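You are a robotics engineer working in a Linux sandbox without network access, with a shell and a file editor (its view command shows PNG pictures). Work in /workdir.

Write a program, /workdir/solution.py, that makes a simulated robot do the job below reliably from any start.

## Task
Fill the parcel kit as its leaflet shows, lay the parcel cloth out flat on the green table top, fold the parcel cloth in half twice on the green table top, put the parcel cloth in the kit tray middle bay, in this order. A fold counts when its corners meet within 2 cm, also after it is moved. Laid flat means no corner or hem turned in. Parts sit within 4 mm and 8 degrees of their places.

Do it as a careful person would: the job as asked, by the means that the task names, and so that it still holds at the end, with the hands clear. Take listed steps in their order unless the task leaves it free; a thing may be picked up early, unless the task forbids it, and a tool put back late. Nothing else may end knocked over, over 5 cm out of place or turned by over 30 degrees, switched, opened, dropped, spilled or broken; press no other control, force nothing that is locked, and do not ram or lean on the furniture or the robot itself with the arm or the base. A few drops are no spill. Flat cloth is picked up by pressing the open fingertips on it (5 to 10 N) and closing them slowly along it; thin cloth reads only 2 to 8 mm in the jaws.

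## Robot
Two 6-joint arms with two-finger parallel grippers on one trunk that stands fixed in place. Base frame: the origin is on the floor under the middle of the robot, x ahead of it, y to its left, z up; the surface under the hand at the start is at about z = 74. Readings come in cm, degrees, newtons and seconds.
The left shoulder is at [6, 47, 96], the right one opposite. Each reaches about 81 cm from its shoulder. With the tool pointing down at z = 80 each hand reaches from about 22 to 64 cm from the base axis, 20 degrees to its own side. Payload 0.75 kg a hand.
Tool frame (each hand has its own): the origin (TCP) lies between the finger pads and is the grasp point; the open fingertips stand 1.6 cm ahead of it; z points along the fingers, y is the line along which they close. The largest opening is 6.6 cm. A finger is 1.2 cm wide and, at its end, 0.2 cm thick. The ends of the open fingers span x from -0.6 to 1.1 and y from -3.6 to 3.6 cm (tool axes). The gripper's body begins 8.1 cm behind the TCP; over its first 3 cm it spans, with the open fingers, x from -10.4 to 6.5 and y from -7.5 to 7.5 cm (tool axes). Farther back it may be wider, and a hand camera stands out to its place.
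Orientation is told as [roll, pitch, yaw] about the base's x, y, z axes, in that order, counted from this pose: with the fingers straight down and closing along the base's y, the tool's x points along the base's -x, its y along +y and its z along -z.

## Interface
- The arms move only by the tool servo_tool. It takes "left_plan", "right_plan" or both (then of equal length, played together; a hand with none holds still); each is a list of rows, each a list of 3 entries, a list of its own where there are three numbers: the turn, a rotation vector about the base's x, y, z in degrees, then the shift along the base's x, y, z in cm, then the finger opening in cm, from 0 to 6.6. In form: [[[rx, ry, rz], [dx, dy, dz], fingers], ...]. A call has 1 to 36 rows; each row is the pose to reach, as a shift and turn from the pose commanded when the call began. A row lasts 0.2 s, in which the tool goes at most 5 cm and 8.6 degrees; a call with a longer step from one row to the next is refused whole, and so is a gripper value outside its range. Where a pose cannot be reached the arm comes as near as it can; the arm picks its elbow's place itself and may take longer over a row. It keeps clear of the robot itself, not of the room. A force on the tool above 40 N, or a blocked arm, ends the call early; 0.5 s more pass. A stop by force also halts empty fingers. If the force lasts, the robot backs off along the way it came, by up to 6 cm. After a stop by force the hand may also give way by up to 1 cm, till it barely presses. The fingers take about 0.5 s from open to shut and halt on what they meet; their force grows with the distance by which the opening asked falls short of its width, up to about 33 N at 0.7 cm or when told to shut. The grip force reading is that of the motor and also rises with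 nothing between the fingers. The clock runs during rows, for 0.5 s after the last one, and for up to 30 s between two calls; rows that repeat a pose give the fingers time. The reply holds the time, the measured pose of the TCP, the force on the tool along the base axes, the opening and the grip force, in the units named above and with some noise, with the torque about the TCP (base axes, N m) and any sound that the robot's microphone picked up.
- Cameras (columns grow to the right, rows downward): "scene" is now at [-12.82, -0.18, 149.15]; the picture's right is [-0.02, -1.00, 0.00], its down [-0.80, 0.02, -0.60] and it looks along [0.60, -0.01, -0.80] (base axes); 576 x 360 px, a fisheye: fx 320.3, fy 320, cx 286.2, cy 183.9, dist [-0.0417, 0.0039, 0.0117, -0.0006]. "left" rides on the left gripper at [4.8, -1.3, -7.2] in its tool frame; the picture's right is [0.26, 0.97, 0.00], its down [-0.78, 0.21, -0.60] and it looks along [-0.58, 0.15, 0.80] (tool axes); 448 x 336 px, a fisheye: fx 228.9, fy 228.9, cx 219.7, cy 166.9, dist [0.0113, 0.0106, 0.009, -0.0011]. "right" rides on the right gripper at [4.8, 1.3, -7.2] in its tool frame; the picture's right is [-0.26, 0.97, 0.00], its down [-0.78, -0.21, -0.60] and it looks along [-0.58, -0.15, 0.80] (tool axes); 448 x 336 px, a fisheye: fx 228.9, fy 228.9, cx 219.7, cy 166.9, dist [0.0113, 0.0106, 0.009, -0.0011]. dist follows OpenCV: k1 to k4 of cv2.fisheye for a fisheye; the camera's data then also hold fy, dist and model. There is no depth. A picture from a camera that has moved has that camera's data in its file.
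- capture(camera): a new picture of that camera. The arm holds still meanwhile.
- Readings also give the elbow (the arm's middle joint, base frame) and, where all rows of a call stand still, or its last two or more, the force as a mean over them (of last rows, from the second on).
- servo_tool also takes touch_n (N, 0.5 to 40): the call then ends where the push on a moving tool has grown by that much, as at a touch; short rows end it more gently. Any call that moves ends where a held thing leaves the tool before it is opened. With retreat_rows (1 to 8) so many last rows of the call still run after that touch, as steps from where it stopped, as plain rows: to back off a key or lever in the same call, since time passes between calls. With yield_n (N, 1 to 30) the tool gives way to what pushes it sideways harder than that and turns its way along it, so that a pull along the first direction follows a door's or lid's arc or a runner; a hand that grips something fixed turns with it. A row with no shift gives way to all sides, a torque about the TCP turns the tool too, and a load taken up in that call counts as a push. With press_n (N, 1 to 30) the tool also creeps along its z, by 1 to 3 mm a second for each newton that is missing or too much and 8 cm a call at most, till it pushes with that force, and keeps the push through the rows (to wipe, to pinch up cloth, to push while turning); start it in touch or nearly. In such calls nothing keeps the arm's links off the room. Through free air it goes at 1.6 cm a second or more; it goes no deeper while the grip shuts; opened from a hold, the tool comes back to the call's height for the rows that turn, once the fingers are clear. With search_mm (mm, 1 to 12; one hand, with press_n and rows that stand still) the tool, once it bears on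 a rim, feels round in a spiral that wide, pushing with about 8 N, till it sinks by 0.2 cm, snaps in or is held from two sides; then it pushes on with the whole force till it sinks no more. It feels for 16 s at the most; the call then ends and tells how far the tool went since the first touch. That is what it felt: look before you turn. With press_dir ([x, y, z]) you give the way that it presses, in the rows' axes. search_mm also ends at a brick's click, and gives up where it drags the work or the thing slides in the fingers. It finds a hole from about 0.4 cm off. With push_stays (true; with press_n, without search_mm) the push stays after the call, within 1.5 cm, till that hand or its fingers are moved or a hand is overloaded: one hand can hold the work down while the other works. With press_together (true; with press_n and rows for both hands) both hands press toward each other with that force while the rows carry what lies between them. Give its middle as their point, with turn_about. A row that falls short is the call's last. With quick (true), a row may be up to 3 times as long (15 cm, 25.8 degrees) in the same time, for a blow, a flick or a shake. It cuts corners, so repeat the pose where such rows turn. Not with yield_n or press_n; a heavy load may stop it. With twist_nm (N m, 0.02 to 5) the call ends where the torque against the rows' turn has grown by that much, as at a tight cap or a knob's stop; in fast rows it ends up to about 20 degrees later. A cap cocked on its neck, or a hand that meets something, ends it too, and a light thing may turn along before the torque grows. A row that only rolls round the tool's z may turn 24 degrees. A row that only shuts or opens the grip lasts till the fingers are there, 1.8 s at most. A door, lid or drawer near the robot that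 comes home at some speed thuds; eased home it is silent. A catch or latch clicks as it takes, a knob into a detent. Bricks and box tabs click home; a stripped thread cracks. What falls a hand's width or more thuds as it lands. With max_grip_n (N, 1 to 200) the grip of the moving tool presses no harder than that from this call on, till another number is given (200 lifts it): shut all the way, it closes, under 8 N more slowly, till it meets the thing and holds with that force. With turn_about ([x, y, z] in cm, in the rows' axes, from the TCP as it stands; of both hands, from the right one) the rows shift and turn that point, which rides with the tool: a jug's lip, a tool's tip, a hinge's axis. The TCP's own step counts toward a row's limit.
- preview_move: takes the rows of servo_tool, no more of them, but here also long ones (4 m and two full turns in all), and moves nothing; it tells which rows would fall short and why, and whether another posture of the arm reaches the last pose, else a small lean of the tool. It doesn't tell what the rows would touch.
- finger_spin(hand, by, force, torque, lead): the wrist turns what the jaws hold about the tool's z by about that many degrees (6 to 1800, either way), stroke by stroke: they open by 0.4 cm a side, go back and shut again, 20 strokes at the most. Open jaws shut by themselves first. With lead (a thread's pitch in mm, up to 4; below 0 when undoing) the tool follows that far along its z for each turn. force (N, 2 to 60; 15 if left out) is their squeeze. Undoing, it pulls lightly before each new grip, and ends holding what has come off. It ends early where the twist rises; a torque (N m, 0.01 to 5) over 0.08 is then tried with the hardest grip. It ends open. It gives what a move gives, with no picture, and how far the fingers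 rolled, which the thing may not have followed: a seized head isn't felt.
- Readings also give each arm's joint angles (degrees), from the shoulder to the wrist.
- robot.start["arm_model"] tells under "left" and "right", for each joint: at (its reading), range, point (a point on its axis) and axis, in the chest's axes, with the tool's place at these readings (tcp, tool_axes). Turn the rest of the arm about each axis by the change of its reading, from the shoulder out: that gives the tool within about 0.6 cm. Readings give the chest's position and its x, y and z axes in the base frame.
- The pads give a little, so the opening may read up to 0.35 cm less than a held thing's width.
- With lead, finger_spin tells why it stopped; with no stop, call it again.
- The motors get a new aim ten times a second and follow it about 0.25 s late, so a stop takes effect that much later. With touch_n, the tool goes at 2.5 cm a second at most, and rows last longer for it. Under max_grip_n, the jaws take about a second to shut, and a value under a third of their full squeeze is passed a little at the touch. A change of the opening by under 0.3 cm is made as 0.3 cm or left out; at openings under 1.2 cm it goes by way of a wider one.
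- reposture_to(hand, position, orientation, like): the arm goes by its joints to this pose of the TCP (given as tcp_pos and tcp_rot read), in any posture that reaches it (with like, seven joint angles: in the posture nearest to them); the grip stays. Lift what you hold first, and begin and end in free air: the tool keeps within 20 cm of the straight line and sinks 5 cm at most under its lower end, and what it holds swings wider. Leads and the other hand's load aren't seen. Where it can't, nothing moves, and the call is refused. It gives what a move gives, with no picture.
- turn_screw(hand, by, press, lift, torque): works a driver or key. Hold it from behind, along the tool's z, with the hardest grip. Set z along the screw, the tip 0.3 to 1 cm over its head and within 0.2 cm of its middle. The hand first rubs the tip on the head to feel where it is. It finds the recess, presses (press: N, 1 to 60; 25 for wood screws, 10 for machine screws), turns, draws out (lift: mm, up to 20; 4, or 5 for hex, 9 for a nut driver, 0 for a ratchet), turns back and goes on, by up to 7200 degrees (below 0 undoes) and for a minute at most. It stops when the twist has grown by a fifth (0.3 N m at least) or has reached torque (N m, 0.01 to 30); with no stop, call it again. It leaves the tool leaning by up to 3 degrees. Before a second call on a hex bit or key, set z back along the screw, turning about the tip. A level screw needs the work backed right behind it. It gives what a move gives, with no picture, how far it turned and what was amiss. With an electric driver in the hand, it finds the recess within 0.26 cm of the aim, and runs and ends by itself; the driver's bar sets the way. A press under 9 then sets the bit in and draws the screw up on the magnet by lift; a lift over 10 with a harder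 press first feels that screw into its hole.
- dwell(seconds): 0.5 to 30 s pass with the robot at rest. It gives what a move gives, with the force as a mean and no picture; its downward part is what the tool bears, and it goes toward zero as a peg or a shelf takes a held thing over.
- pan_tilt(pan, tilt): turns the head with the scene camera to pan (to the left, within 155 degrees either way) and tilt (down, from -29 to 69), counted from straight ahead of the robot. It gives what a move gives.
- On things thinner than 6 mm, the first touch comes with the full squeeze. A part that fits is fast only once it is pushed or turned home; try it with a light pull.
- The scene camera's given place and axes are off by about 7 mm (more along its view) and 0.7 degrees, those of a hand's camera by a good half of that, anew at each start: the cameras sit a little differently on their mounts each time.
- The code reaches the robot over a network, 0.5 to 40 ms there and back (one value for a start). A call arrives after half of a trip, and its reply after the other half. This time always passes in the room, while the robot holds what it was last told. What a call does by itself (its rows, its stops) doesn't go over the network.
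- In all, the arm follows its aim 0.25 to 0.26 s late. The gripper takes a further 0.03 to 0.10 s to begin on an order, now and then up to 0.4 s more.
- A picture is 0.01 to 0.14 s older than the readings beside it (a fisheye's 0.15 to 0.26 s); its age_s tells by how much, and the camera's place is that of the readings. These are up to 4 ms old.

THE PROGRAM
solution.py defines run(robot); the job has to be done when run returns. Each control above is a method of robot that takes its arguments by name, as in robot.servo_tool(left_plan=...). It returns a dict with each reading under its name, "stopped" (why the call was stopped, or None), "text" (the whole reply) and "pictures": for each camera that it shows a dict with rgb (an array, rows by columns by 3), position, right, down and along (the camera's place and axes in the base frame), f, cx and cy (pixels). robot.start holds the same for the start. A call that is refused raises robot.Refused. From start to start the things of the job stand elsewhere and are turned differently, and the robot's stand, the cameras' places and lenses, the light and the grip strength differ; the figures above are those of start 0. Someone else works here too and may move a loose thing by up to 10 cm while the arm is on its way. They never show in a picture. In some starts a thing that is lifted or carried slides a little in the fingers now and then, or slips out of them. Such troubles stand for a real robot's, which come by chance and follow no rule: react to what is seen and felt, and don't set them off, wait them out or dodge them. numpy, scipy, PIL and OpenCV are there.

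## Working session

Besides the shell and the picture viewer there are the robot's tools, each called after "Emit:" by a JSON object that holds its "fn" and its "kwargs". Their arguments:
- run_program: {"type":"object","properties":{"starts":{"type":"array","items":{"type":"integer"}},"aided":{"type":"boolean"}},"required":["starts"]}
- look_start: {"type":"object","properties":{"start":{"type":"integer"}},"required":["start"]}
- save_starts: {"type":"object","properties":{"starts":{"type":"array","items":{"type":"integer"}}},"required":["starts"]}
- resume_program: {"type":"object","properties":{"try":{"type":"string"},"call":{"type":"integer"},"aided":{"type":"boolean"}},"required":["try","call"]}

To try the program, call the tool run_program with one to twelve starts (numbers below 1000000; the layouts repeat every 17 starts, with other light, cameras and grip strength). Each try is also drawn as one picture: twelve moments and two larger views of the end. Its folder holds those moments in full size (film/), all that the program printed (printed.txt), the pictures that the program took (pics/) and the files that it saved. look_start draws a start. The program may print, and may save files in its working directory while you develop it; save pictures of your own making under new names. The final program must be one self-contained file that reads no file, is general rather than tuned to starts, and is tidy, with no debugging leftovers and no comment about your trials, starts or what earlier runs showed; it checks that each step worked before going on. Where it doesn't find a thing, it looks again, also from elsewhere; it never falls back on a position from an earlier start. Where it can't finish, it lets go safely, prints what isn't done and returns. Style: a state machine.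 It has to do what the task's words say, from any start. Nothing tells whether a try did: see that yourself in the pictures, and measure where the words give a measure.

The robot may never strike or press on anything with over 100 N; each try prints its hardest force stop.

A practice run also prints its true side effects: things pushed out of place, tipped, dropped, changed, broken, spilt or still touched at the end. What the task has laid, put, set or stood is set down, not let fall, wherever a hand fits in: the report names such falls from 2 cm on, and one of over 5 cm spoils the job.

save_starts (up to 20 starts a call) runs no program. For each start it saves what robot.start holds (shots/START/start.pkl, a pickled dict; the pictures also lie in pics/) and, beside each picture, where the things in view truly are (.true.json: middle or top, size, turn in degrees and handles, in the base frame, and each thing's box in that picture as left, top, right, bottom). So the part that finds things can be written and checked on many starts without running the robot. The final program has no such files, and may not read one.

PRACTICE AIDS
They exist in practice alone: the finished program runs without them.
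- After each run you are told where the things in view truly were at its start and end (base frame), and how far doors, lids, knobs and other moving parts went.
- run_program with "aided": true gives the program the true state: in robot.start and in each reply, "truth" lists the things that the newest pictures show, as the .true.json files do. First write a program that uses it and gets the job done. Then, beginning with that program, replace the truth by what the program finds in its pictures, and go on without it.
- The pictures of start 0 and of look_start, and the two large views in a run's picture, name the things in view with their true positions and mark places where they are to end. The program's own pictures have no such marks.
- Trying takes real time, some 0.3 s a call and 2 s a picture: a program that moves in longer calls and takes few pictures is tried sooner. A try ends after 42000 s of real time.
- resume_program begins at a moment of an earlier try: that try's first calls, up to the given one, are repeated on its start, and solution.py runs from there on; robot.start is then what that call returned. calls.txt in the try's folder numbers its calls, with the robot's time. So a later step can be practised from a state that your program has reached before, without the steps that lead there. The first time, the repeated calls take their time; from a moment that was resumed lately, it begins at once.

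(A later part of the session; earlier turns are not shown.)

View /workdir/runs/034_start228/film.png

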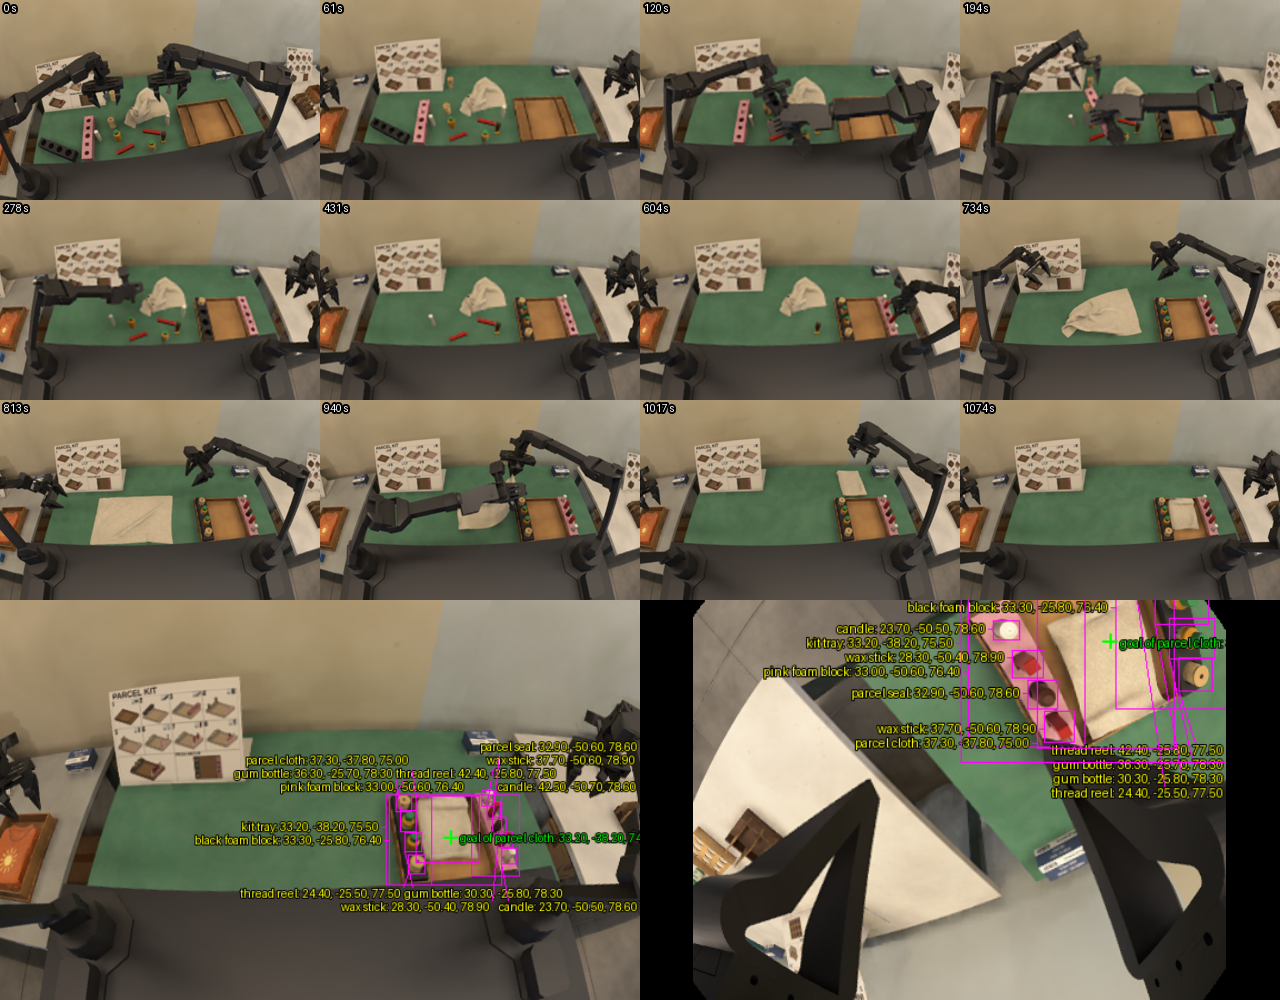

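```bash
cd /workdir; for t in t60 t88 t92 t73 t83; do echo "== $t"; head -c 1500 dev/$t.py; done; ls -d runs/03[0-3]* | tr '\n' ' '
```

```text
== t60
# fold / stow history: t60.py RUN "starts" [names]
import sys,re,numpy as np
np.set_printoptions(suppress=True,linewidth=200,precision=1)
def rows(run,s):
    out=[]
    for l in open(f'/workdir/runs/{run}_start{s}/log.txt'):
        m=re.match(r'\[(\d+) \d+\] XP (\S+(?: fold| slide)?) spread (\S+) \(3d (\S+)\) rel (.*?) mean \[(.*?)\]',l)
        if m:
            C=np.array([float(x) for x in re.findall(r'-?\d+\.\d+',m[5])]).reshape(4,3); C[:,:2]+=[float(x) for x in m[6].split()]
            out.append((m[2],int(m[1]),C))
        elif ' lifted ' in l: out.append(('lift',0,' '.join(l.split()[3:])))
    return out
if __name__=='__main__':
  for s in sys.argv[2].split():
    R=rows(sys.argv[1],s); print('==',s); k0=next((i for i,r in enumerate(R) if r[0]=='f-taken'),1)-1
    for name,n,C in R[k0:]:
        if name=='lift': print('     lift',C); continue
        if len(sys.argv)>3 and name not in sys.argv[3].split(','): continue
        d=lambda i,j:C[i]-C[j]; far=np.linalg.norm(C[:,None]-C,axis=-1); H=np.linalg.norm(C[:,None,:2]-C[:,:2],axis=-1)
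        if far.max()>12:
            P=[(0,1),(3,2)] if far[0,1]<far[0,3] else [(0,3),(1,2)]
            print('  %4d %-12s'%(n,name),*['c%d-c%d %s'%(j,i,d(j,i)) for i,j in P])
        else:
            o=np.argsort(C[:,2]); print('  %4d %-12s %.1f/%.1f'%(n,name,H.max(),far.max()),*['c%d %s'%(k,C[k]-np.r_[C[0,:2],0]) for k in range(4)])
== t88
# corner stack in the tray's frame (x outward along the packet, y lateral), relative to c0
import sys,numpy as np
from t60 import rows
np.set_printoptions(suppress=True,linewidth=250,precision=1,floatmode='fixed',sign=' ')
for run,ss in zip(sys.argv[1::2],sys.argv[2::2]):
  for s in ss.split():
    R=rows(run,s); G={r[0]:r for r in R}
    if 's-opened' not in G: continue
    out=[]
    for n in ('s-before','s-opened','stowed'):
        if n not in G: continue
        C=G[n][2]; D=np.linalg.norm(C[:,None]-C,axis=-1).max(); H=np.linalg.norm(C[:,None,:2]-C[:,:2],axis=-1).max()
        o=[1,0,3,2]; r=C[o]-C[1]
        out.append('x%s y%s z%s %.1f/%.1f'%(r[1:,0],r[1:,1],r[1:,2],H,D))
    print(run,s,' | '.join(out))
== t92
import sys,re,glob,numpy as np
from t60 import rows
np.set_printoptions(suppress=True,linewidth=250,precision=1,floatmode='fixed',sign=' ')
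D=[]
for d in sorted(glob.glob('/workdir/runs/0[23][0-9]_start*')):
    run,s=d.split('/')[-1].split('_start')
    if int(run)<28: continue
    R=rows(run,s); G={}
    for r in R: G.setdefault(r[0],r)
    if 'wiped' not in G or 'folded' not in G: continue
    W=[r for r in R if r[0]=='wiped' and r[1]>G['folded'][1]]
    if not W: continue
    L=open(d+'/log.txt').read(); m=re.search(r'\] ear (\S+) \[\s*(\S+)\s+(\S+)',L)
    if not m: continue
    k=[i for i,r in enumerate(R) if r[0]=='taken'][0]; w=re.findall(r'(left|right) \S+ ([\d.]+)\)',R[k-1][2]) if R[k-1][0]=='lift' else ''
    B=G['before'][2]; F=G['folded'][2]; C=W[0][2]; H=np.linalg.norm(C[:,None,:2]-C[:,:2],axis=-1).max()
    o=lambda C:(C[[1,3,2],1]-C[0,1])
    print(run,s,'ear',m[1],m[3],'w',[x[1] for x in w],'strip c2-c3',(B[2]-B[3])[:2],'c1-c0',(B[1]-B[0])[:2],'| folded y',o(F),'wiped y',o(C),'x',C[[1,3,2],0]-C[0,0],'H %.1f'%H)
    D.append((run,s,C))
for dy in (0,-.3,-.6,-.9,-1.2):
  out=[]
  for dx in (0,-.3,-.6):
    n=m=0
    for run,s,C in D:
        C=C.copy(); C[2:,1]+=dy; C[2:,0]+=dx; n+=np.linalg.norm(C[:,None,:2]-C[:,:2],axis=-1).max()<=2; m+=np.linalg.norm(C[:,None]-C,axis=-1).max()<=2
    out.append((dx,int(n),int(m)))
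  print(dy,out,len(D))
== t73
# flat history: t73.py RUN "starts"
import sys,re,numpy as np
num=lambda t:[float(x) for x in re.findall(r'-?\d+\.\d*',t)]
for s in sys.argv[2].split():
    out=[]; ch=None
    for l in open(f'/workdir/runs/{sys.argv[1]}_start{s}/log.txt'):
        if 'chamfers' in l: ch=num(l.split('chamfers')[1].split(']')[0])
        elif 'XP verdict 0 ' in l:
            v=l.split('verdict 0 ')[1]; f=v.split(' |')[0]; e=np.reshape(num(v.split('worst')[1].split(' z ')[0])[1:],(4,2)); rem=re.findall(r'[a-z ]+',v.split('open')[1].split('(')[1]); last=v.strip()[-6:-1].strip()
            f={'PAT':'PAT','None':'OK','a corner is turned in':'corner','a side is not straight':'side'}.get(f,'size')
            out.append('@%s %s %s ch%.1f %s'%(l[1:].split()[0],last[:1] if last[-1]!='l' else 'p',f,max(ch),'/'.join('%.1f'%x for x in np.hypot(*e.T))))
    print('==',s,' | '.join(out[2:]))
== t83
# montage of top views: t83.py RUN start from to [cols]
import sys,glob,cv2,numpy as np
fs=[f for f in sorted(glob.glob(f'/workdir/runs/{sys.argv[1]}_start{sys.argv[2]}/dbg/*_top.jpg')) if int(sys.argv[3])<=int(f.split('/')[-1][:4])<=int(sys.argv[4])]
cols=int(sys.argv[5]) if len(sys.argv)>5 else 4; ims=[]
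for f in fs:
    im=cv2.imread(f)[30:360]; cv2.putText(im,f.split('/')[-1][:4],(5,15),0,.5,(255,255,255),1); ims.append(im)
while len(ims)%cols: ims.append(ims[0]*0)
cv2.imwrite(sys.argv[6] if len(sys.argv)>6 else '/workdir/dev/pics/a.png',np.vstack([np.hstack(ims[k:k+cols]) for k in range(0,len(ims),cols)]))
runs/030_start136 runs/030_start137 runs/030_start138 runs/030_start139 runs/030_start141 runs/030_start145 runs/030_start146 runs/030_start147 runs/030_start148 runs/030_start151 runs/030_start162 runs/030_start165 runs/031_start136 runs/031_start137 runs/031_start138 runs/031_start139 runs/031_start141 runs/031_start145 runs/031_start146 runs/031_start147 runs/031_start148 runs/031_start151 runs/031_start162 runs/031_start165 runs/032_start179 runs/032_start181 runs/032_start182 runs/032_start185 runs/032_start196 runs/032_start199 runs/033_start204 runs/033_start206 runs/033_start208 runs/033_start210 runs/033_start212 runs/033_start213 runs/033_start214 runs/033_start215 runs/033_start216 runs/033_start217 runs/033_start219 runs/033_start220 
```

```bash
cd /workdir/dev; python3 t88.py 031 "136 137 138 139 141 145 146 147 148 151 162 165" 032 "179 181 182 185 196 199" 033 "204 206 208 210 212 213 214 215 216 217 219 220"; python3 t92.py; python3 t60.py 033 "204 213"; grep -h " jog\| packet " ../runs/033_start2*/log.txt | cut -c1-260
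```

```text
031 136 x[ 0.1  0.6 -0.3] y[ 0.8  0.7  0.2] z[ 0.1  0.9  1.4] 1.0/1.5 | x[ 0.0  0.0 -1.2] y[ 0.6  0.4  0.5] z[ 0.2  1.0  1.3] 1.3/1.8 | x[ 0.0  0.3 -1.0] y[ 0.7 -0.1  0.6] z[ 0.2  3.0  2.7] 1.5/3.0
031 137 x[-0.5  1.9  0.3] y[ 0.7 -0.4 -0.4] z[ 0.1  0.9  0.7] 2.6/2.8 | x[-1.2  1.3 -1.4] y[ 0.6 -0.6  0.3] z[ 0.0  0.7  0.3] 2.8/2.9 | x[-0.5  0.1 -0.5] y[ 0.6 -0.9  0.3] z[ 0.1  1.5  1.2] 1.6/2.1
031 138 x[-0.4  1.9  0.8] y[ 0.8 -0.1  0.1] z[ 0.0  1.2  1.0] 2.5/2.7 | x[-0.3  2.0  0.0] y[ 0.5 -0.2  0.5] z[ 0.1  1.2  1.4] 2.4/2.6 | x[ 0.1  0.2  0.1] y[ 0.5  0.0  0.0] z[ 0.4  1.4  4.1] 0.5/4.1
031 139 x[-0.3  1.9  0.4] y[ 0.6 -0.7 -0.6] z[ 0.2  0.8  0.6] 2.6/2.6 | x[-0.9  1.7 -0.4] y[ 0.6 -0.3  0.2] z[ 0.2  0.7  0.5] 2.8/2.8 | x[-0.6  0.0 -0.2] y[ 0.6 -0.8 -0.2] z[ 0.1  1.8  2.2] 1.5/2.3
031 141 x[-0.5  1.8 -0.4] y[ 1.2  0.3  0.4] z[ 0.0  1.1  0.9] 2.5/2.7 | x[-1.3  1.1 -1.9] y[ 1.6  0.8  2.1] z[ 0.0  0.8  0.5] 3.3/3.3 | x[-0.6  0.0 -0.6] y[ 1.6  0.5  2.0] z[ 0.0  2.1  1.4] 2.1/2.5
031 146 x[-0.9  2.5  0.5] y[ 0.7 -0.4 -0.3] z[ 0.0  0.5  1.3] 3.6/3.6 | x[-1.5  1.5 -2.4] y[ 0.8  0.0  1.7] z[ 0.2  1.0  2.0] 4.3/4.4 | x[-0.8 -0.1 -1.5] y[ 0.8 -0.2  1.8] z[ 0.1  1.7  1.8] 2.4/3.0
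031 147 x[-0.8  1.9  0.1] y[ 1.3  0.4  0.7] z[ 0.2  0.7  0.9] 2.8/2.9 | x[-1.2  1.8 -1.0] y[ 1.2  0.5  1.0] z[ 0.2  1.0  1.9] 3.1/3.2 | x[-1.1  0.2 -0.6] y[ 1.1  0.0  1.0] z[-0.2  1.7  1.4] 1.7/2.6
031 165 x[ 0.3  0.8  0.0] y[ 0.6 -0.1 -0.4] z[ 0.1  1.1  1.3] 1.0/1.6 | x[-0.7 -0.2 -1.1] y[ 0.6 -0.1 -0.4] z[-0.1  1.0  1.3] 1.2/1.8 | x[-0.2  0.1 -0.2] y[ 0.6 -0.2 -0.3] z[ 0.1  1.3  1.3] 0.9/1.5
032 179 x[ 1.2  2.7  1.7] y[ 2.2  1.5  1.1] z[ 0.2  0.6  1.2] 3.1/3.1 | x[ 0.9  2.7  2.0] y[ 2.2  1.7  1.4] z[ 0.1  0.2  1.1] 3.2/3.2 | x[ 0.9  2.7  1.9] y[ 2.2  1.7  1.4] z[ 0.1  0.3  1.1] 3.2/3.2
032 182 x[ 0.0  1.2 -0.3] y[ 0.2 -0.6 -0.8] z[ 0.6  0.7  1.5] 1.5/1.7 | x[-1.4  0.2 -1.1] y[ 0.9  0.2  0.1] z[ 0.5  0.8  1.5] 1.7/1.9 | x[-1.4  0.2 -1.1] y[ 1.1  0.2  0.3] z[ 0.5  0.7  1.5] 1.8/1.9
032 199 x[ 0.2  1.0  0.1] y[ 0.8  0.8  0.3] z[ 0.2  1.0  1.4] 1.3/1.6 | x[ 0.0  0.1 -2.6] y[ 0.6  0.4  1.7] z[ 0.2  1.1  1.3] 3.1/3.4 | x[ 0.0  0.0 -1.5] y[ 0.6 -0.2  1.7] z[ 0.2  3.5  1.9] 2.4/3.5
029 123 ear 3.66 3.65 w ['0.41', '0.43'] strip c2-c3 [ 0.6  0.4] c1-c0 [ 0.3  0.3] | folded y [ 0.1  1.8 -0.2] wiped y [ 0.2  2.1  0.2] x [ 0.3  0.3  0.6] H 2.1
029 124 ear 3.49 3.51 w ['0.42', '0.28'] strip c2-c3 [ 0.9 -0.1] c1-c0 [ 1.0 -0.4] | folded y [-0.1  0.8 -0.7] wiped y [-0.2  0.9 -0.4] x [ 1.1  0.1  1.6] H 2.0
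029 125 ear 3.71 3.7 w ['0.42', '0.23'] strip c2-c3 [ 1.2  0.0] c1-c0 [ 0.7 -0.2] | folded y [-0.2  0.7 -1.8] wiped y [-0.1  0.8 -1.8] x [ 0.7  0.7  1.5] H 2.7
029 126 ear 2.90 2.87 w ['0.42', '0.23'] strip c2-c3 [ 1.0  0.1] c1-c0 [ 1.1  0.1] | folded y [ 0.4 -2.3 -4.0] wiped y [ 0.3  5.4 -3.4] x [ 1.1  1.9  4.7] H 9.2
029 127 ear 3.52 3.55 w ['0.70', '0.22'] strip c2-c3 [ 0.7 -0.1] c1-c0 [ 0.7 -0.2] | folded y [-0.4  0.5 -2.5] wiped y [-0.3  0.5 -2.3] x [ 0.6  0.2  0.7] H 2.8
029 129 ear 3.55 3.57 w ['0.50', '0.97'] strip c2-c3 [ 0.7  0.0] c1-c0 [ 0.6  0.1] | folded y [ 0.0  0.1 -2.0] wiped y [ 0.0  0.2 -1.9] x [ 0.6 -0.3  0.2] H 2.2
029 132 ear 3.63 3.59 w ['0.42', '0.44'] strip c2-c3 [ 0.5  0.6] c1-c0 [ 1.0  1.0] | folded y [ 0.9  1.2 -0.1] wiped y [ 0.9  1.4  0.0] x [ 0.9  0.7  0.5] H 1.6
029 133 ear 3.55 3.58 w ['0.51', '0.22'] strip c2-c3 [ 0.7 -0.1] c1-c0 [ 0.7  0.1] | folded y [ 0.1  1.0 -1.0] wiped y [ 0.1  1.0 -0.8] x [ 0.6  0.4  1.0] H 1.9
031 136 ear 3.42 3.48 w ['0.52', '1.07'] strip c2-c3 [ 0.8 -0.1] c1-c0 [ 0.9 -0.1] | folded y [ 0.0  0.3 -1.1] wiped y [-0.1  0.5 -0.4] x [ 0.9  0.1  0.7] H 1.1
031 137 ear 3.64 3.62 w ['0.47', '1.08'] strip c2-c3 [ 1.0  0.4] c1-c0 [ 0.6  0.4] | folded y [ 0.6  2.6  0.0] wiped y [ 0.5  2.4  0.8] x [ 0.7  1.0  1.2] H 2.6
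031 138 ear 3.63 3.67 w ['0.34', '0.42'] strip c2-c3 [ 0.7  0.4] c1-c0 [ 0.7  0.3] | folded y [ 0.4  1.6 -0.3] wiped y [ 0.5  2.4  1.1] x [ 0.7  0.9  0.8] H 2.6
031 139 ear 3.64 3.7 w ['0.43', '0.33'] strip c2-c3 [ 0.9  0.3] c1-c0 [ 0.7  0.4] | folded y [ 0.4  2.3  0.6] wiped y [ 0.4  2.5  1.0] x [ 0.5  0.9  1.1] H 2.7
031 141 ear 3.39 3.44 w ['0.40', '0.31'] strip c2-c3 [ 0.6  0.3] c1-c0 [ 1.1  0.5] | folded y [ 0.5  2.3 -0.8] wiped y [ 0.5  2.3  0.1] x [ 1.2  0.8  0.8] H 2.4
031 145 ear 3.43 3.42 w ['0.51', '0.75'] strip c2-c3 [ 0.3 -0.4] c1-c0 [ 1.0 -1.3] | folded y [-1.4  1.4 -0.9] wiped y [-1.4  1.9  1.1] x [ 2.0  0.7  0.9] H 3.5
031 146 ear 3.61 3.59 w ['0.35', '0.46'] strip c2-c3 [ 0.5  0.6] c1-c0 [ 0.5  0.5] | folded y [ 0.8  3.4  0.7] wiped y [ 0.9  3.5  1.6] x [ 0.6  0.9  0.9] H 3.6
031 147 ear 3.56 3.52 w ['0.39', '1.01'] strip c2-c3 [ 0.8  0.3] c1-c0 [ 1.0  0.3] | folded y [ 0.8  2.8  0.0] wiped y [ 0.8  2.8  0.9] x [ 1.2  0.7  0.6] H 2.9
031 148 ear 3.40 3.37 w ['0.29', '0.77'] strip c2-c3 [-2.0 -1.6] c1-c0 [-1.3 -1.4] | folded y [-1.0 -3.9 -1.8] wiped y [-0.8 -2.9 -0.3] x [-1.5 -0.6 -1.0] H 3.0
031 165 ear 3.52 3.5 w ['0.50', '0.43'] strip c2-c3 [ 0.6 -0.1] c1-c0 [ 0.6 -0.4] | folded y [-0.3 -0.6 -2.3] wiped y [-0.3  0.5 -0.3] x [ 0.6  0.7  1.0] H 1.0
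032 179 ear 3.65 3.55 w ['0.49', '0.78'] strip c2-c3 [ 0.8 -0.1] c1-c0 [ 2.1 -1.4] | folded y [-1.3  1.0 -0.8] wiped y [-1.3  1.5  0.3] x [ 2.1  0.7  1.1] H 3.1
032 182 ear 3.37 3.44 w ['0.53', '1.02'] strip c2-c3 [ 0.6 -0.2] c1-c0 [ 0.2  0.1] | folded y [ 0.1  1.0 -1.4] wiped y [ 0.1  1.3 -0.2] x [ 0.2  0.8  1.1] H 1.5
032 199 ear 3.74 3.71 w ['0.46', '0.18'] strip c2-c3 [ 0.6 -0.1] c1-c0 [ 0.7 -0.2] | folded y [-0.2  0.5 -1.2] wiped y [-0.2  0.7 -0.1] x [ 0.7 -0.1  0.5] H 1.2
033 206 ear 3.63 3.68 w ['0.49', '1.01'] strip c2-c3 [ 0.6 -0.1] c1-c0 [ 0.5 -0.2] | folded y [ 0.1  2.1  0.2] wiped y [ 0.1  2.5  1.0] x [ 0.6  1.2  1.0] H 2.8
033 208 ear 3.50 3.49 w ['0.47', '0.40'] strip c2-c3 [ 0.3 -0.4] c1-c0 [ 0.3 -0.3] | folded y [-0.3  0.1 -1.9] wiped y [-0.3  0.5 -0.3] x [ 0.4  0.9  1.1] H 1.1
033 210 ear 3.39 3.38 w ['0.53', '0.23'] strip c2-c3 [ 0.6 -0.3] c1-c0 [ 0.4 -0.2] | folded y [-0.1  1.0 -1.0] wiped y [-0.1  1.6  0.6] x [ 0.4  0.6  1.1] H 1.7
033 220 ear 3.90 3.9 w ['0.46', '0.43'] strip c2-c3 [ 0.7  0.0] c1-c0 [ 1.0  0.0] | folded y [ 0.0  1.8 -1.7] wiped y [ 0.1  2.0  0.4] x [ 0.8  0.6  0.7] H 2.1
== 204
== 213
     lift 0 ((left 4.40 0.20) (right 4.40 0.27))Traceback (most recent call last):
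  File "/workdir/dev/t92.py", line 8, in <module>
    R=rows(run,s); G={}
  File "/workdir/dev/t60.py", line 6, in rows
    for l in open(f'/workdir/runs/{run}_start{s}/log.txt'):
             ~~~~^^^^^^^^^^^^^^^^^^^^^^^^^^^^^^^^^^^^^^^^^
FileNotFoundError: [Errno 2] No such file or directory: '/workdir/runs/034_start221/log.txt'
```

```bash
cd /workdir; cat src/e_outline.py; sed -n 262,408p src/h_cloth.py
```

```text
# ---------------------------------------------------------------- seeing the cloth

LONG, SHORT = 41.5, 29.1


class Flap(NamedTuple):
    """Where a part that is turned in belongs, the way inward from there, and how much cloth is missing along it."""

    tip: np.ndarray
    inward: np.ndarray
    missing: float


class Corner:
    """A tip of the cloth's outline, the heading into the cloth there, and how like a free corner it is."""

    def __init__(self, point, inward, score, index):
        self.point, self.inward, self.score, self.index = on_table(point), inward, score, index


class Outline:
    """What some views show of the cloth on the table, or of its part about a spot."""

    STEP = 0.2

    def __init__(self, views, front, spot=None, right=-48):
        low, high = ((0, right), (front + 60, 40)) if spot is None else (spot[:2] - 10, spot[:2] + 10)
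        chart = self.chart = Chart((max(low[0], front + 0.3), low[1]), high, self.STEP)
        total, weights = 0, 1e-6
        for view in views:
            values, seen = chart.draw(view, view.covered(), TABLE + 0.15)
            weight = seen * (view.lens[0] / norm(on_table(chart.xy) - view.eye)) ** 2 * (4 - 3 * values)
            total, weights = total + weight * values, weights + weight
        self.values, self.seen = np.float32(total / weights), np.uint8(weights > 1e-3)
        if low[0] < front + 0.3 and len(self.values) > 8:
            self.values[:7] = np.minimum(self.values[:7], cv2.dilate(self.values[7:8], np.ones((1, 9))))
        self.mask = largest(cv2.morphologyEx(np.uint8(self.values > 0.5), cv2.MORPH_OPEN, np.ones((3, 3))), 3)
        self.area = self.mask.sum() * self.STEP ** 2
        if self.area < (25 if spot is None else 5):
            raise Retry("the cloth is not in view")
        cells = cv2.findContours(np.uint8(self.mask), cv2.RETR_EXTERNAL, cv2.CHAIN_APPROX_NONE)[0][0][:, 0, ::-1]
        rim = chart.place(np.vstack([cells, cells[:1]]))
        arcs = np.r_[0, np.cumsum(norm(np.diff(rim, axis=0)))]
        rim = np.stack([np.interp(np.arange(0, arcs[-1], self.STEP), arcs, column) for column in rim.T], -1)
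        self.rim = sum(np.roll(rim, k, 0) for k in (-1, 0, 1)) / 3
        self.sure = self.at(cv2.erode(self.seen, np.ones((5, 5)), borderValue=0), self.rim) > 0
        self.middle = on_table(chart.xy[self.mask].mean(0))

    def at(self, image, points):
        return sample(image, self.chart.cell(points)[..., ::-1])

    def corners(self):
        """The tips of the outline, the likeliest corners first."""
        rim, count = self.rim, len(self.rim)
        sides, bows, straights, gaps = [], [], [], []
        for sense in (1, -1):
            arcs = rim[(np.arange(count)[:, None] + sense * np.arange(4, 50)) % count]
            side = unit(arcs[:, 12:17].mean(1) - arcs[:, :3].mean(1))
            across = side[:, ::-1] * (1, -1)
            offsets = np.abs(((arcs - arcs[:, :3].mean(1)[:, None]) * across[:, None]).sum(-1))
            sides.append(side)
            bows.append(offsets[:, :18].max(1))
            straights.append(np.cumprod(offsets < 0.3 + 0.015 * np.arange(46), 1).mean(1))
            gaps.append(((rim - arcs[:, :3].mean(1)) * across).sum(-1))
        angles = np.degrees(np.arccos(np.clip((sides[0] * sides[1]).sum(-1), -1, 1)))
        inward = unit(sides[0] + sides[1])
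        scores = (np.exp(-0.5 * ((angles - 88) / 16) ** 2) / (1 + (np.hypot(*bows) / 0.45) ** 2)
                  / (1 + (np.hypot(*gaps) / 0.35) ** 2) * (0.3 + 0.7 * np.sqrt(straights[0] * straights[1])))
        scores = np.maximum(scores * (0.12 + 0.88 * self.sure), 0.04 * (1 - angles / 160))
        scores *= self.at(np.uint8(self.mask), rim + 1.5 * inward) > 0
        corners = []
        while scores.max() > 0.005:
            k = scores.argmax()
            corners.append(Corner(rim[k] - 0.15 * inward[k], heading(inward[k]), scores[k], k))
            scores[norm(rim - rim[k]) < 3] = 0
        return corners

    def frame(self):
        """The four places along the rim, anticlockwise from the start of a long hem, that best suit the cloth's corners.

        Gives what speaks against them, their indices and their scores as corners.
        """
        scores = np.zeros(len(self.rim))
        for corner in self.corners():
            scores[corner.index] = corner.score
        indices = np.flatnonzero((scores > 0) | (np.arange(len(scores)) % 15 == 0))
        arcs = (indices - indices[:, None]) % len(self.rim) * self.STEP
        chords = norm(self.rim[indices] - self.rim[indices, None])
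        long, short = (np.maximum(arcs - hem - over, 0) / 1.5 + np.maximum(hem - 2.5 - arcs, 0) / pleats
                       + 2 * np.maximum(chords - hem - 1.5, 0) - 0.8 * np.log(scores[indices] + 0.03)
                       for hem, over, pleats in ((LONG, 2, 4), (SHORT, 0.5, 12)))
        halves = np.where((0 < arcs[..., None]) & (arcs[..., None] < arcs[:, None]), long[..., None] + short, np.inf)
        costs = halves.min(1) + halves.min(1).T
        a, c = np.unravel_index(costs.argmin(), costs.shape)
        four = indices[[a, halves[a, :, c].argmin(), c, halves[c, :, a].argmin()]]
        return costs.min(), four, scores[four]

    def depths(self):
        """How far inside the outline each cell of the chart lies."""
        return cv2.distanceTransform(np.pad(np.uint8(self.mask), 1), cv2.DIST_L2, 5)[1:-1, 1:-1] * self.STEP

    def foothold(self, index, inset):
        """The point nearest to a place on the rim that lies so far inside the outline."""
        depths = self.depths()
        points = self.chart.xy[depths >= min(inset + self.STEP / 2, depths.max())]
        return on_table(points[norm(points - self.rim[index % len(self.rim)]).argmin()])

    def border(self, a, b, shares, reach):
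        """How far the border lies to the right of the line from a to b, at these shares of it; nan where unseen."""
        steps = np.linspace(-reach, reach, 81)
        points = (a + shares[:, None] * (b - a))[:, None] + steps[:, None] * np.cross(unit(b - a), Z)
        values = self.at(self.values, points)
        inside = np.minimum.accumulate(np.maximum.accumulate(values[:, ::-1], 1)[:, ::-1], 1)
        known = (self.at(self.seen, points) > 0).all(1) & (inside[:, 0] > 0.9) & (inside[:, -1] < 0.1)
        return np.where(known, reach * (2 * inside.mean(1) - 1), np.nan)

    def between(self, a, b):
        """The share of the rim that lies between two points on it, the shorter way round."""
        share = abs(norm(self.rim - a[:2]).argmin() - norm(self.rim - b[:2]).argmin()) / len(self.rim)
        return min(share, 1 - share)

    def quad(self):
        """The corners, anticlockwise, at which the outline's four straight sides meet."""
        corners = on_table(cv2.boxPoints(cv2.minAreaRect(np.float32(self.rim))))
        corners = corners[np.argsort(heading(corners - corners.mean(0)))]
        shares = np.linspace(0.12, 0.88, 30)
        for reach in (2.0, 0.8):
            lines = []
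            for a, b in zip(corners, np.roll(corners, -1, 0)):
                ends = straight(shares, self.border(a, b, shares, reach))
                a, b = np.array([a, b]) + np.nan_to_num(ends)[:, None] * np.cross(unit(b - a), Z)
                lines.append(np.cross([*a[:2], 1], [*b[:2], 1]))
            meets = np.cross(np.roll(lines, 1, 0), lines)
            corners = on_table(meets[:, :2] / meets[:, 2:])
        return corners

    def chamfers(self, quad):
        """How much is missing of each of these corners, along its diagonal."""
        return ((on_table(self.rim)[:, None] - quad) * bisectors(quad)).sum(-1).min(0)

    def bluntness(self, quad, size):
        """The chamfers, made larger beside a side that is short, as it is where a corner is rolled under."""
        short = np.clip(-excess(quad, size), 0, 1.3)
        return self.chamfers(quad) * (1 + 0.6 * np.maximum(short, np.roll(short, 1)))

    def fault(self, size, over, under, bow, blunt=np.inf):
        """What keeps the outline from being a rectangle of this size, within these margins; None if nothing."""
        quad, rim = self.quad(), self.rim[self.sure]
        misses = excess(quad, size)
        depths = np.array([cv2.pointPolygonTest(np.float32(quad[:, :2]), point, True) for point in rim.tolist()])
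        clear = (norm(rim[:, None] - quad[:, :2]) > np.clip(2 * self.chamfers(quad), 4, 12)).all(1)
        log('shape', norm(np.roll(quad, -1, 0) - quad), 'area', self.area / np.prod(size), 'depths', depths.min(initial=0), depths[clear].max(initial=0), 'chamfers', self.chamfers(quad), 'sure', self.sure.mean())  # DBG
        if not -under <= misses.min() <= misses.max() <= over:
            return f"a side is {np.abs(misses).max():.1f} cm off its length"
        if max(-depths.min(initial=0), depths[clear].max(initial=0)) > bow:
            return "a side is not straight"
        return "a corner is turned in" if self.bluntness(quad, size).max() > blunt else None


def excess(quad, size):
    """How much longer its sides are than those of a rectangle of this size."""
    sides = norm(np.roll(quad, -1, 0) - quad)
    return sides - np.tile(sorted(size, reverse=bool(sides[0] > sides[1])), 2)


def bisectors(quad):
    """The directions that lead inward from its corners."""
    return unit(unit(np.roll(quad, 1, 0) - quad) + unit(np.roll(quad, -1, 0) - quad))


def straight(shares, values):
    """The values at shares 0 and 1 of a straight line through the known values, outliers left aside."""
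    known = np.isfinite(values)
    if known.sum() < 4:
        return np.full(2, np.nan)
    factors, values = np.stack([1 - shares, shares], -1)[known], values[known]
    ends = np.full(2, np.median(values))
    for scale in (0.6, 0.3, 0.2, 0.2):
        weights = 1 / (1 + ((values - factors @ ends) / scale) ** 2)
        ends = np.linalg.solve(factors.T * weights @ factors + 0.02 * np.array([[1, -1], [-1, 1]]), factors.T @ (weights * values))
    return ends

        hands, quad = self.hands, self.outline.quad()
        for count, (tip, inward, missing) in enumerate(self.flaps()):
            depths = np.linspace(2.6 * missing + 1.5, 5.5, max(1, int(0.74 * missing + 0.7)))
            for off, arm in itertools.product((0, 20, -20, 40, -40), sorted(self.rig.arms, key=lambda arm: norm(arm.shoulder - tip))):
                along = turn(2, off) @ inward
                shoves = [Shove(Ear(tip + depth * inward + PLY * Z, along, np.cross(along, Z)), (-OPEN, 0), OPEN, -0.27)
                          for depth in depths]
                plan = hands.plan({arm: shoves[0]})
                log('wipe way', arm.name, off, tip[:2], missing, 0, plan and plan[0][arm], depths)  # DBG
                if plan:
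                    (hands.hover if count else self.approach)({arm: shoves[0]}, plan[0])
                    dbg.quick(self, 'before wipe')  # DBG
                    hands.wipe(arm, shoves)
                    dbg.quick(self, 'ear wiped', arm)  # DBG
                    break
        self.expect(quad.mean(0), quad[1] - quad[0], quad[3] - quad[0])
        return "inspect"

    def pairs(self):
        """Pairs of corners, the most promising first: those that look most like the ends of a long hem."""
        found, last = [], np.array(self.spans[-2:])
        short = 0.25 if self.spans and last[-1] < 32.5 else 1.0 if len(last) == 2 and (abs(last - 36) < 4).all() else 0.6
        for a, b in itertools.combinations(self.outline.corners()[:7], 2):
            share, angle = self.outline.between(a.point, b.point), abs(wrap(a.inward - b.inward))
            adjacent, long = expit(28 * (0.39 - share)), expit(60 * share - 0.06 * angle - 10)
            value = 0.1 + adjacent * (long + short * (1 - long))
            for corner in (a, b):
                value *= np.interp(corner.score, (0, 0.1, 0.2, 0.4, 0.55), (0.3, 0.45, 0.7, 1.1, 1.25))
                if self.tail is not None and (corner.point - self.outline.middle) @ self.tail > 4:
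                    value *= 1.25
            if self.tail is not None and last[-1] >= 40:
                value *= 1 if sum(norm(self.pinched - corner.point).min() < 8 for corner in (a, b)) == 1 else 0.1
            if 17 < norm(b.point - a.point) < LONG + 2.5:
                found.append((value, a, b))
        return sorted(found, key=lambda entry: -entry[0])

    @staticmethod
    def corner_grab(corner):
        return Grab(corner.point + 2.3 * turn(2, corner.inward)[:, 0], corner.inward + 90, 4.4,
                    slack=30 if corner.score > 0.2 else 45)

    def lift_plan(self, corners, face):
        """The grabs that bring two corners up side by side, and to which side the cloth will trail from them.

        With face -1 that is the other side, so the cloth turns over and the corners come to lie on it as dog-ears.
        """
        left, right = self.rig.arms
        grabs = {arm: self.corner_grab(corner) for arm, corner in corners.items()}
        line, middle = grabs[left].point - grabs[right].point, (grabs[left].point + grabs[right].point) / 2
        body = sum(c.score * turn(2, c.inward)[:, 0] for c in corners.values()) + 0.02 * (self.outline.middle - middle)
        sense, swivel = face * np.sign(np.cross(body, line)[2]), wrap(90 - heading(line))
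        shares = np.array([0, 0.33, 0.66, 1])
        centres = middle + shares[:, None] * (on_table((36, 6)) - middle) + (7 + 25 * shares[:, None]) * Z
        for arm, side in ((left, 1), (right, -1)):
            spin = wrap(90 - 90 * sense * face - 45 * side * sense - corners[arm].inward - swivel)
            spin = np.clip(spin, *np.array((-1, 1)) * (50 if face > 0 else 100))
            grabs[arm].stops = [*(centres + side * 0.46 * turn(2, shares * swivel) @ line),
                                on_table((35 - 12 * sense, 9 + 18 * side), 1)]
            grabs[arm].spins = np.r_[shares, 1] * (swivel + spin)
        return grabs, sense

    def choose(self, face):
        """The best pair of corners that the hands can take: grabs, plan and side; None if there is none."""
        left, right = self.rig.arms
        pairs, ease, options = self.pairs(), {}, []
        least = 0.18 if norm(self.outline.middle - on_table((36, 5))) > 13 else 0
        for value, a, b in pairs:
            for corners in ({left: a, right: b}, {left: b, right: a}):
                for key in corners.items():
                    if key not in ease:
                        ease[key] = self.hands.ease(key[0], self.corner_grab(key[1]))
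                if unit(corners[left].point - corners[right].point)[1] > -0.45 and value > least * pairs[0][0]:
                    options.append((sum(ease[key] for key in corners.items()) / 6 - np.log(value), corners))
        for cost, corners in sorted(options, key=lambda entry: entry[0])[:6]:
            if np.isfinite(cost):
                grabs, sense = self.lift_plan(corners, face)
                plan = self.hands.plan(grabs)
                log('pair', cost, 0, sense, [(a.name, c.point[:2], c.inward, c.score) for a, c in corners.items()])  # DBG
                if plan:
                    return grabs, plan, sense
        return None

    def hang(self, tips):
        """How far the cloth hangs down between the hands."""
        view, drops = self.picture(), np.arange(45, 15, -0.5)
        points = np.linspace(*tips, 15)[:, None] - drops[:, None] * Z
        covered = (sample(view.covered(), view.pixel(points)) * view.sees(points)).mean(0) > 0.25
        log('hang', drops[covered.argmax()], covered.any())  # DBG
        return np.clip(drops[covered.argmax()] - 1 if covered.any() else SHORT - 3, 24, LONG - 3)

    def spread(self, face=1):
        """Lifts two corners, stretches the cloth between them and lays it down trailing; with face -1, turned over."""
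        hands = self.hands
        self.rounds += 1
        choice = self.choose(face)
        if not choice or self.rounds % 8 == 0:
            return "fetch"
        grabs, plan, sense = choice
        self.approach(grabs, plan[0])
        hands.take(grabs, plan[0])
        self.finder.cloth.T = None
        hands.carry(plan[1:-1], 2.5)
        self.lay_out(hands.stretch(plan[-2]), sense, 3.0 * (face < 0 and sense < 0))
        self.face, self.hem = self.face * face, -self.tail if face < 0 else None
        return "inspect"

    def lay_out(self, span, sense, nearer):
        """Lays down the cloth that hangs between the hands, trailing along x with this sense, so much nearer than as a rule."""
        rig, hands, front = self.rig, self.hands, self.finder.front
        sides = dict(zip(rig.arms, (Y, -Y)))
        length = SHORT - 3 if span < 40 else 23.0
        if span <= 32.5:
            hands.carry(hands.onward({arm: [on_table((35, 4), 44) + span / 2 * side] for arm, side in sides.items()}), 2.5)
            length = self.hang([apply(arm.tcp, PAD) for arm in rig.arms])
        depth = min(length + 3, SHORT)
        least = front + (1.3 if front < 20 else 2.5)
        near = np.clip(self.board - SHORT - 4.4, least, max(23, least)) + (SHORT - depth) / 2 - nearer
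        drag = np.clip(self.board - 0.5 - near - depth if sense > 0 else near - 17.8, 2.0, 5)
        for smoothing, back, aside in itertools.product((True, False), (0, 1.5, 3.5), (0, -2.5, 3)):
            middle = on_table((near + depth / 2, max(9.3 if span > 32.5 else 6, self.wall + 8 + span / 2) + aside))
            end = middle - sense * (depth / 2 - 3 - back) * X
            way = trailing(end, sense * X, length, drag, length + 3 - depth)
            way = way if smoothing else np.vstack([way, end + 0.8 * Z])
            landings = {arm: Grab(end + span / 2 * side, upright_yaw(arm.tcp) + 90, 4.6, slack=30)
                        for arm, side in sides.items() if smoothing}
            plan = hands.onward({arm: [*(way + span / 2 * side), *([landings[arm]] if smoothing else [])]
                                 for arm, side in sides.items()})
            if plan:
                break
        log('lay', span, sense, near, length, smoothing, back, aside, plan and list(plan[-1].values()))  # DBG
        if landings:
            hands.lay(landings, plan)
        else:
            hands.carry(plan)
            hands.release(rig.arms)
        self.tail, self.pinched = sense * X, end + np.outer((0.5, -0.5), span * Y)
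        self.spans.append(span)
        self.expect(middle, X * depth, Y * max(span + 6, 34))

    def fetch(self):
        """Brings the cloth within reach of both hands, or shakes it up, by taking it with one."""
        hands, options = self.hands, []
        middle, shake = self.outline.middle, self.rounds % 8 == 0
        for corner, arm in itertools.product(self.outline.corners()[:7], self.rig.arms):
            grab = self.corner_grab(corner)
            lead = unit(on_table((36, 3)) - middle)
            end = on_table((36, 3), 1) + 9 * lead
```

```bash
cd /workdir; cat src/z_job.py; cat dev/e15.py; ls runs/033_start206 runs/033_start206/dbg | tail -60 | tr '\n' ' '; ls src dev | tr '\n' ' '
```

```text
# ---------------------------------------------------------------- the job

class Job:
    """The state machine. Each state gives the name of the next one.

    It gives up after so many states without progress, or after so many seconds of real time.
    """

    PATIENCE = {"kit": 20, "cloth": 46}
    SECONDS = 9700

    def __init__(self, robot):
        self.rig = Rig(robot)
        self.finder = Finder(self.rig)
        self.kit = Kit(self.rig, self.finder)
        self.cloth = Cloth(self.rig, self.finder)
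        self.calibrated = False
        self.views = []

    @property
    def carrier(self):
        return next((arm for arm in self.rig.arms[::-1] if arm.load), None)

    @property
    def progress(self):
        return sum(slot.thing is not None for slot in self.kit.slots) + self.cloth.stage

    def wake(self):
        rig = self.rig
        rig.call("pan_tilt", pan=-3, tilt=52)
        rig.must({arm: arm.line(arm.tcp, pose(pos(arm.tcp) * (0, 1, 0) + (28, 0, 106), DOWN)) for arm in rig.arms})
        rig.park(*rig.arms)
        return "calibrate"

    def calibrate(self):
        self.finder.overview()
        snap('scene', self.finder.scene)  # DBG
        self.views = self.finder.calibrate()
        self.calibrated = True
        return "survey"

    def survey(self):
        self.finder.look_around(self.views)
        for t in self.finder.parts: log(t.shape.name, t.T, dbg.truth(t) if t.T is not None else '')  # DBG
        self.views = []
        return "take"

    def take(self):
        return self.kit.take() if self.kit.slot else "inspect"

    def pass_on(self):
        self.kit.pass_block()
        return "seat"

    def set_down(self):
        self.kit.set_down(self.carrier)
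        return "take"

    def seat(self):
        self.kit.seat()
        return "take"

    def inspect(self):
        return self.cloth.inspect()

    def draw_out(self):
        return self.cloth.draw_out()

    def spread(self):
        return self.cloth.spread()

    def pull(self):
        return self.cloth.pull()

    def slant(self):
        return self.cloth.slant()

    def turn_over(self):
        return self.cloth.spread(-1)

    def wipe(self):
        return self.cloth.wipe()

    def fetch(self):
        return self.cloth.fetch()

    def fold(self):
        return self.cloth.fold()

    def fold_over(self):
        return self.cloth.fold_over()

    def slide(self):
        return self.cloth.slide()

    def stow(self):
        return self.cloth.stow()

    def square(self):
        return self.cloth.square()

    def check(self):
        return self.cloth.check()

    def regain(self):
        """Lays down whatever of the cloth the hands still hold."""
        self.cloth.put_down()
        return "inspect"

    def recover(self):
        """Frees the hands, looks at everything anew, and goes back to the step that is due."""
        rig, finder, kit = self.rig, self.finder, self.kit
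        for arm in rig.arms[::-1]:
            if arm.load and not holds(arm, arm.load.shape):
                if rig.other(arm).load is None:
                    arm.load.T = arm.tcp @ arm.held
                    finder.lose(arm.load)
                arm.load = None
        if rig.left.load and rig.right.load:
            kit.let_go(rig.left, OPEN, 8)
        for arm in rig.arms:
            if not arm.load and arm.grip < 1:
                rig.fingers({arm: OPEN})
            rig.rise(arm)
        if not self.calibrated:
            rig.park(*rig.arms)
            return "calibrate"
        if not self.carrier:
            kit.check_slot()
        rig.park(*rig.arms)
        tray = finder.tray.T
        finder.refresh(finder.overview())
        snap('recover', finder.scene)  # DBG
        if not self.carrier:
            finder.look_around([finder.scene], (False, True))
            return "take"
        arm, thing = self.carrier, self.carrier.load
        moved = norm(pos(finder.tray.T) - pos(tray)) > 1
        crowded = kit.staging(arm, thing, arm.held, kit.free_spots(thing))[1] is None
        if thing.standing and thing.shape is kit.slot.shape and (moved or crowded):
            return "seat" if arm is rig.right else "pass on" if isinstance(thing.shape, Block) else "set down"
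        return "set down"

    def give_up(self):
        """Puts down what the hands hold, and tells what is left to do."""
        left = [f"the {slot.shape.name} is not in its place" for slot in self.kit.slots if not slot.thing]
        print("Not done:", "; ".join(left + list(Cloth.DUTIES[self.cloth.stage:])))
        for arm in self.rig.arms[::-1]:
            if arm.load:
                self.kit.abandon(arm)
        if not self.kit.slot:
            self.cloth.put_down()
        return "finish"

    def finish(self):
        for arm in self.rig.arms:
            self.rig.rise(arm)
        self.rig.park(*self.rig.arms)
        return "done"

    STATES = {"wake": wake, "calibrate": calibrate, "survey": survey, "take": take, "pass on": pass_on,
              "set down": set_down, "seat": seat, "recover": recover, "inspect": inspect, "draw out": draw_out,
              "pull": pull, "turn over": turn_over, "wipe": wipe, "spread": spread, "fetch": fetch,
              "slant": slant, "fold": fold, "fold over": fold_over, "slide": slide, "stow": stow, "square": square,
              "check": check, "regain": regain, "give up": give_up, "finish": finish}

    def run(self, state="wake"):
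        best, idle, end = self.progress, 0, time.time() + self.SECONDS
        while state != "done":
            dbg.mark(self, state, globals())  # DBG
            try:
                state = self.STATES[state](self)
            except Retry as problem:
                print(f"{state}: {problem}")
                log('RETRY', problem)  # DBG
                state = {"give up": "finish", "finish": "done"}.get(state, "recover" if self.kit.slot else "regain")
            best, idle = max(best, self.progress), 0 if self.progress > best else idle + 1
            tired = idle >= self.PATIENCE["kit" if self.kit.slot else "cloth"] or time.time() > end
            if tired and state not in ("square", "check", "give up", "finish", "done"):
                state = "give up"


def run(robot):
    if (again := dbg.resumed(robot, globals())): return again[0].run(again[1])  # DBG
    Job(robot).run()
# ---- dev: full aided run with variants
import os, time, traceback, json
def bias(job):
    A, B = [], []
    for t in job.finder.parts:
        c = [np.array(u['centre']) for u in dbg.STATE.get('truth') or [] if u['name'] == t.shape.name]
        if t.T is not None and c:
            c = min(c, key=lambda p: norm(p - t.middle))
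            if norm(c - t.middle) < 2.5: A.append(c[:2]); B.append(t.middle[:2])
    if len(A) > 3:
        A, B = np.array(A), np.array(B); a, b = A - A.mean(0), B - B.mean(0)
        ang = np.degrees(np.arctan2((a[:, 0] * b[:, 1] - a[:, 1] * b[:, 0]).sum(), (a * b).sum()))
        R = turn(2, ang); dbg.BIAS[0] = pose(np.r_[B.mean(0), 0] - R @ np.r_[A.mean(0), 0], R); log('BIAS', len(A), ang, B.mean(0) - A.mean(0))
def ticket():
    "a number that no other start of this run has drawn"
    d = '/workdir/dev/tickets/' + os.path.basename(os.getcwd())[:3]; os.makedirs(d, exist_ok=True)
    for k in range(99):
        try: os.close(os.open(f'{d}/{k}', os.O_CREAT | os.O_EXCL)); return k
        except FileExistsError: pass

def variant(k):
    return {'pin': (0.6, 0.35)[k % 2]}
def survey(job):
    n = job.survey(); bias(job); return n
CAP = 92
def run(robot):
    job, T0 = Job(robot), time.time()
    V = variant(ticket()); dbg.V.update({'quick': 1, 'keep': 1, 'go on': 1, 'trace': 1, 'veto': 0} | V); log('XP VARIANT', V)
    def wrap_state(name, f):
        def g(job):
            late = (time.time() - T0) / 60 - CAP
            if late > 0 and name not in ('finish', 'check', 'stow', 'square') or name in ('spread', 'turn over') and late > -12 or name in ('pull', 'wipe') and late > -3:
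                log('TIME UP'); dbg.status('end'); return 'done'
            try:
                n = f(job); log('did', name, 'min', (time.time() - T0) / 60)
                return n
            except Retry:
                if name == 'check': log('XP failed', traceback.format_exc()[-200:]); return 'finish'
                raise
            except Exception as e:
                log('EXCEPTION', traceback.format_exc()); raise Retry('EXCEPTION ' + repr(e)[:80])
        return g
    Job.STATES = {k: wrap_state(k, f) for k, f in (Job.STATES | {'survey': survey}).items()}
    Job.PATIENCE = {'kit': 14, 'cloth': 46}; job.run(); log('REAL MIN', (time.time() - T0) / 60, 'cpu', time.process_time())
0257_inspect.jpg 0264_spot.jpg 0268_inspect.jpg 0270_host.jpg 0270_inspect.jpg 0278_shows.jpg 0281_spot.jpg 0285_inspect.jpg 0288_inspect.jpg 0295_spot.jpg 0299_inspect.jpg 0301_host.jpg 0301_inspect.jpg 0312_shows.jpg 0314_spot.jpg 0318_inspect.jpg 0320_host.jpg 0320_inspect.jpg 0330_shows.jpg 0333_v-scene.jpg 0335_v-left.jpg 0336_v-right.jpg 0337_top.jpg 0337_v-scene.jpg 0340_v-left.jpg 0341_v-right.jpg 0351_v-left.jpg 0352_v-right.jpg 0353_top.jpg 0353_v-scene.jpg 0355_v-left.jpg 0356_v-right.jpg 0365_v-left.jpg 0366_v-right.jpg 0367_top.jpg 0367_v-scene.jpg 0369_v-left.jpg 0370_v-right.jpg 0379_v-left.jpg 0380_v-right.jpg 0381_top.jpg 0381_v-scene.jpg 0383_v-left.jpg 0384_v-right.jpg 0393_v-left.jpg 0394_v-right.jpg 0395_top.jpg 0395_v-scene.jpg 0397_v-left.jpg 0398_v-right.jpg 0412_v-left.jpg 0413_v-right.jpg 0414_top.jpg 0414_v-scene.jpg 0418_v-left.jpg 0419_v-right.jpg 0429_taken-left.jpg 0431_v-scene.jpg 0433_v-left.jpg 0437_folded-left.jpg dev: __pycache__ a1.py bench.pkl build.py cal1.pkl cal1.py cal2.py cal2g.py cal3.py cal4.py cal_0.pkl cal_10.pkl cal_7.pkl cam.py carve.py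 ck.py col.py crop.py cv.py d1.py dbg.py e1.py e10.py e11.py e12.py e13.py e14.py e15.py e2.py e3.py e4.py e5.py e6.py e7.py e8.py e8_tail.py e9.py e9_tail.py ed.py fake.py fit0.py flatlog.py hangs.py inhand.pkl inhand_fits.pkl jit.py kin.py lib.py m.py m1.py ol.py outlines.pkl p1.py p2.py prim.py q1.py queue.json resume.txt rounds.py s1.py s2.py s3.out s3.py sim.py strat.py t1.py t10.py t11.py t12.py t13.py t14.py t15.py t16.py t17.py t18.py t19.py t2.py t20.py t21.py t22.py t23.py t24.py t25.py t26.py t27.py t28.py t3.py t30.py t31.py t32.py t33.py t34.py t35.py t36.py t37.py t38.py t39.py t4.py t40.py t41.py t42.py t43.py t44.py t45.py t46.py t47.py t48.py t49.py t5.py t50.py t51.py t52.py t53.py t54.py t55.py t56.py t57.py t58.py t59.py t6.py t60.py t61.py t62.py t63.py t64.py t65.py t66.py t67.py t68.py t69.py t7.py t70.py t71.py t72.py t73.py t74.py t75.py t76.py t8.py t80.py t81.py t82.py t83.py t84.py t85.py t86.py t87.py t88.py t89.py t9.py t90.py t91.py t92.py t93.py t94.py tickets tl.py tl2.py tops.py tops2.py tow.py tow2.py tow3.py undef.py vw.py xl.sh xp.py z2.py zoom.py zoom1.py  src: a_base.py b_vision.py c_calib.py d_rig.py e_find.py e_outline.py f_kit.py g_cloth.py h_cloth.py z_job.py 
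```

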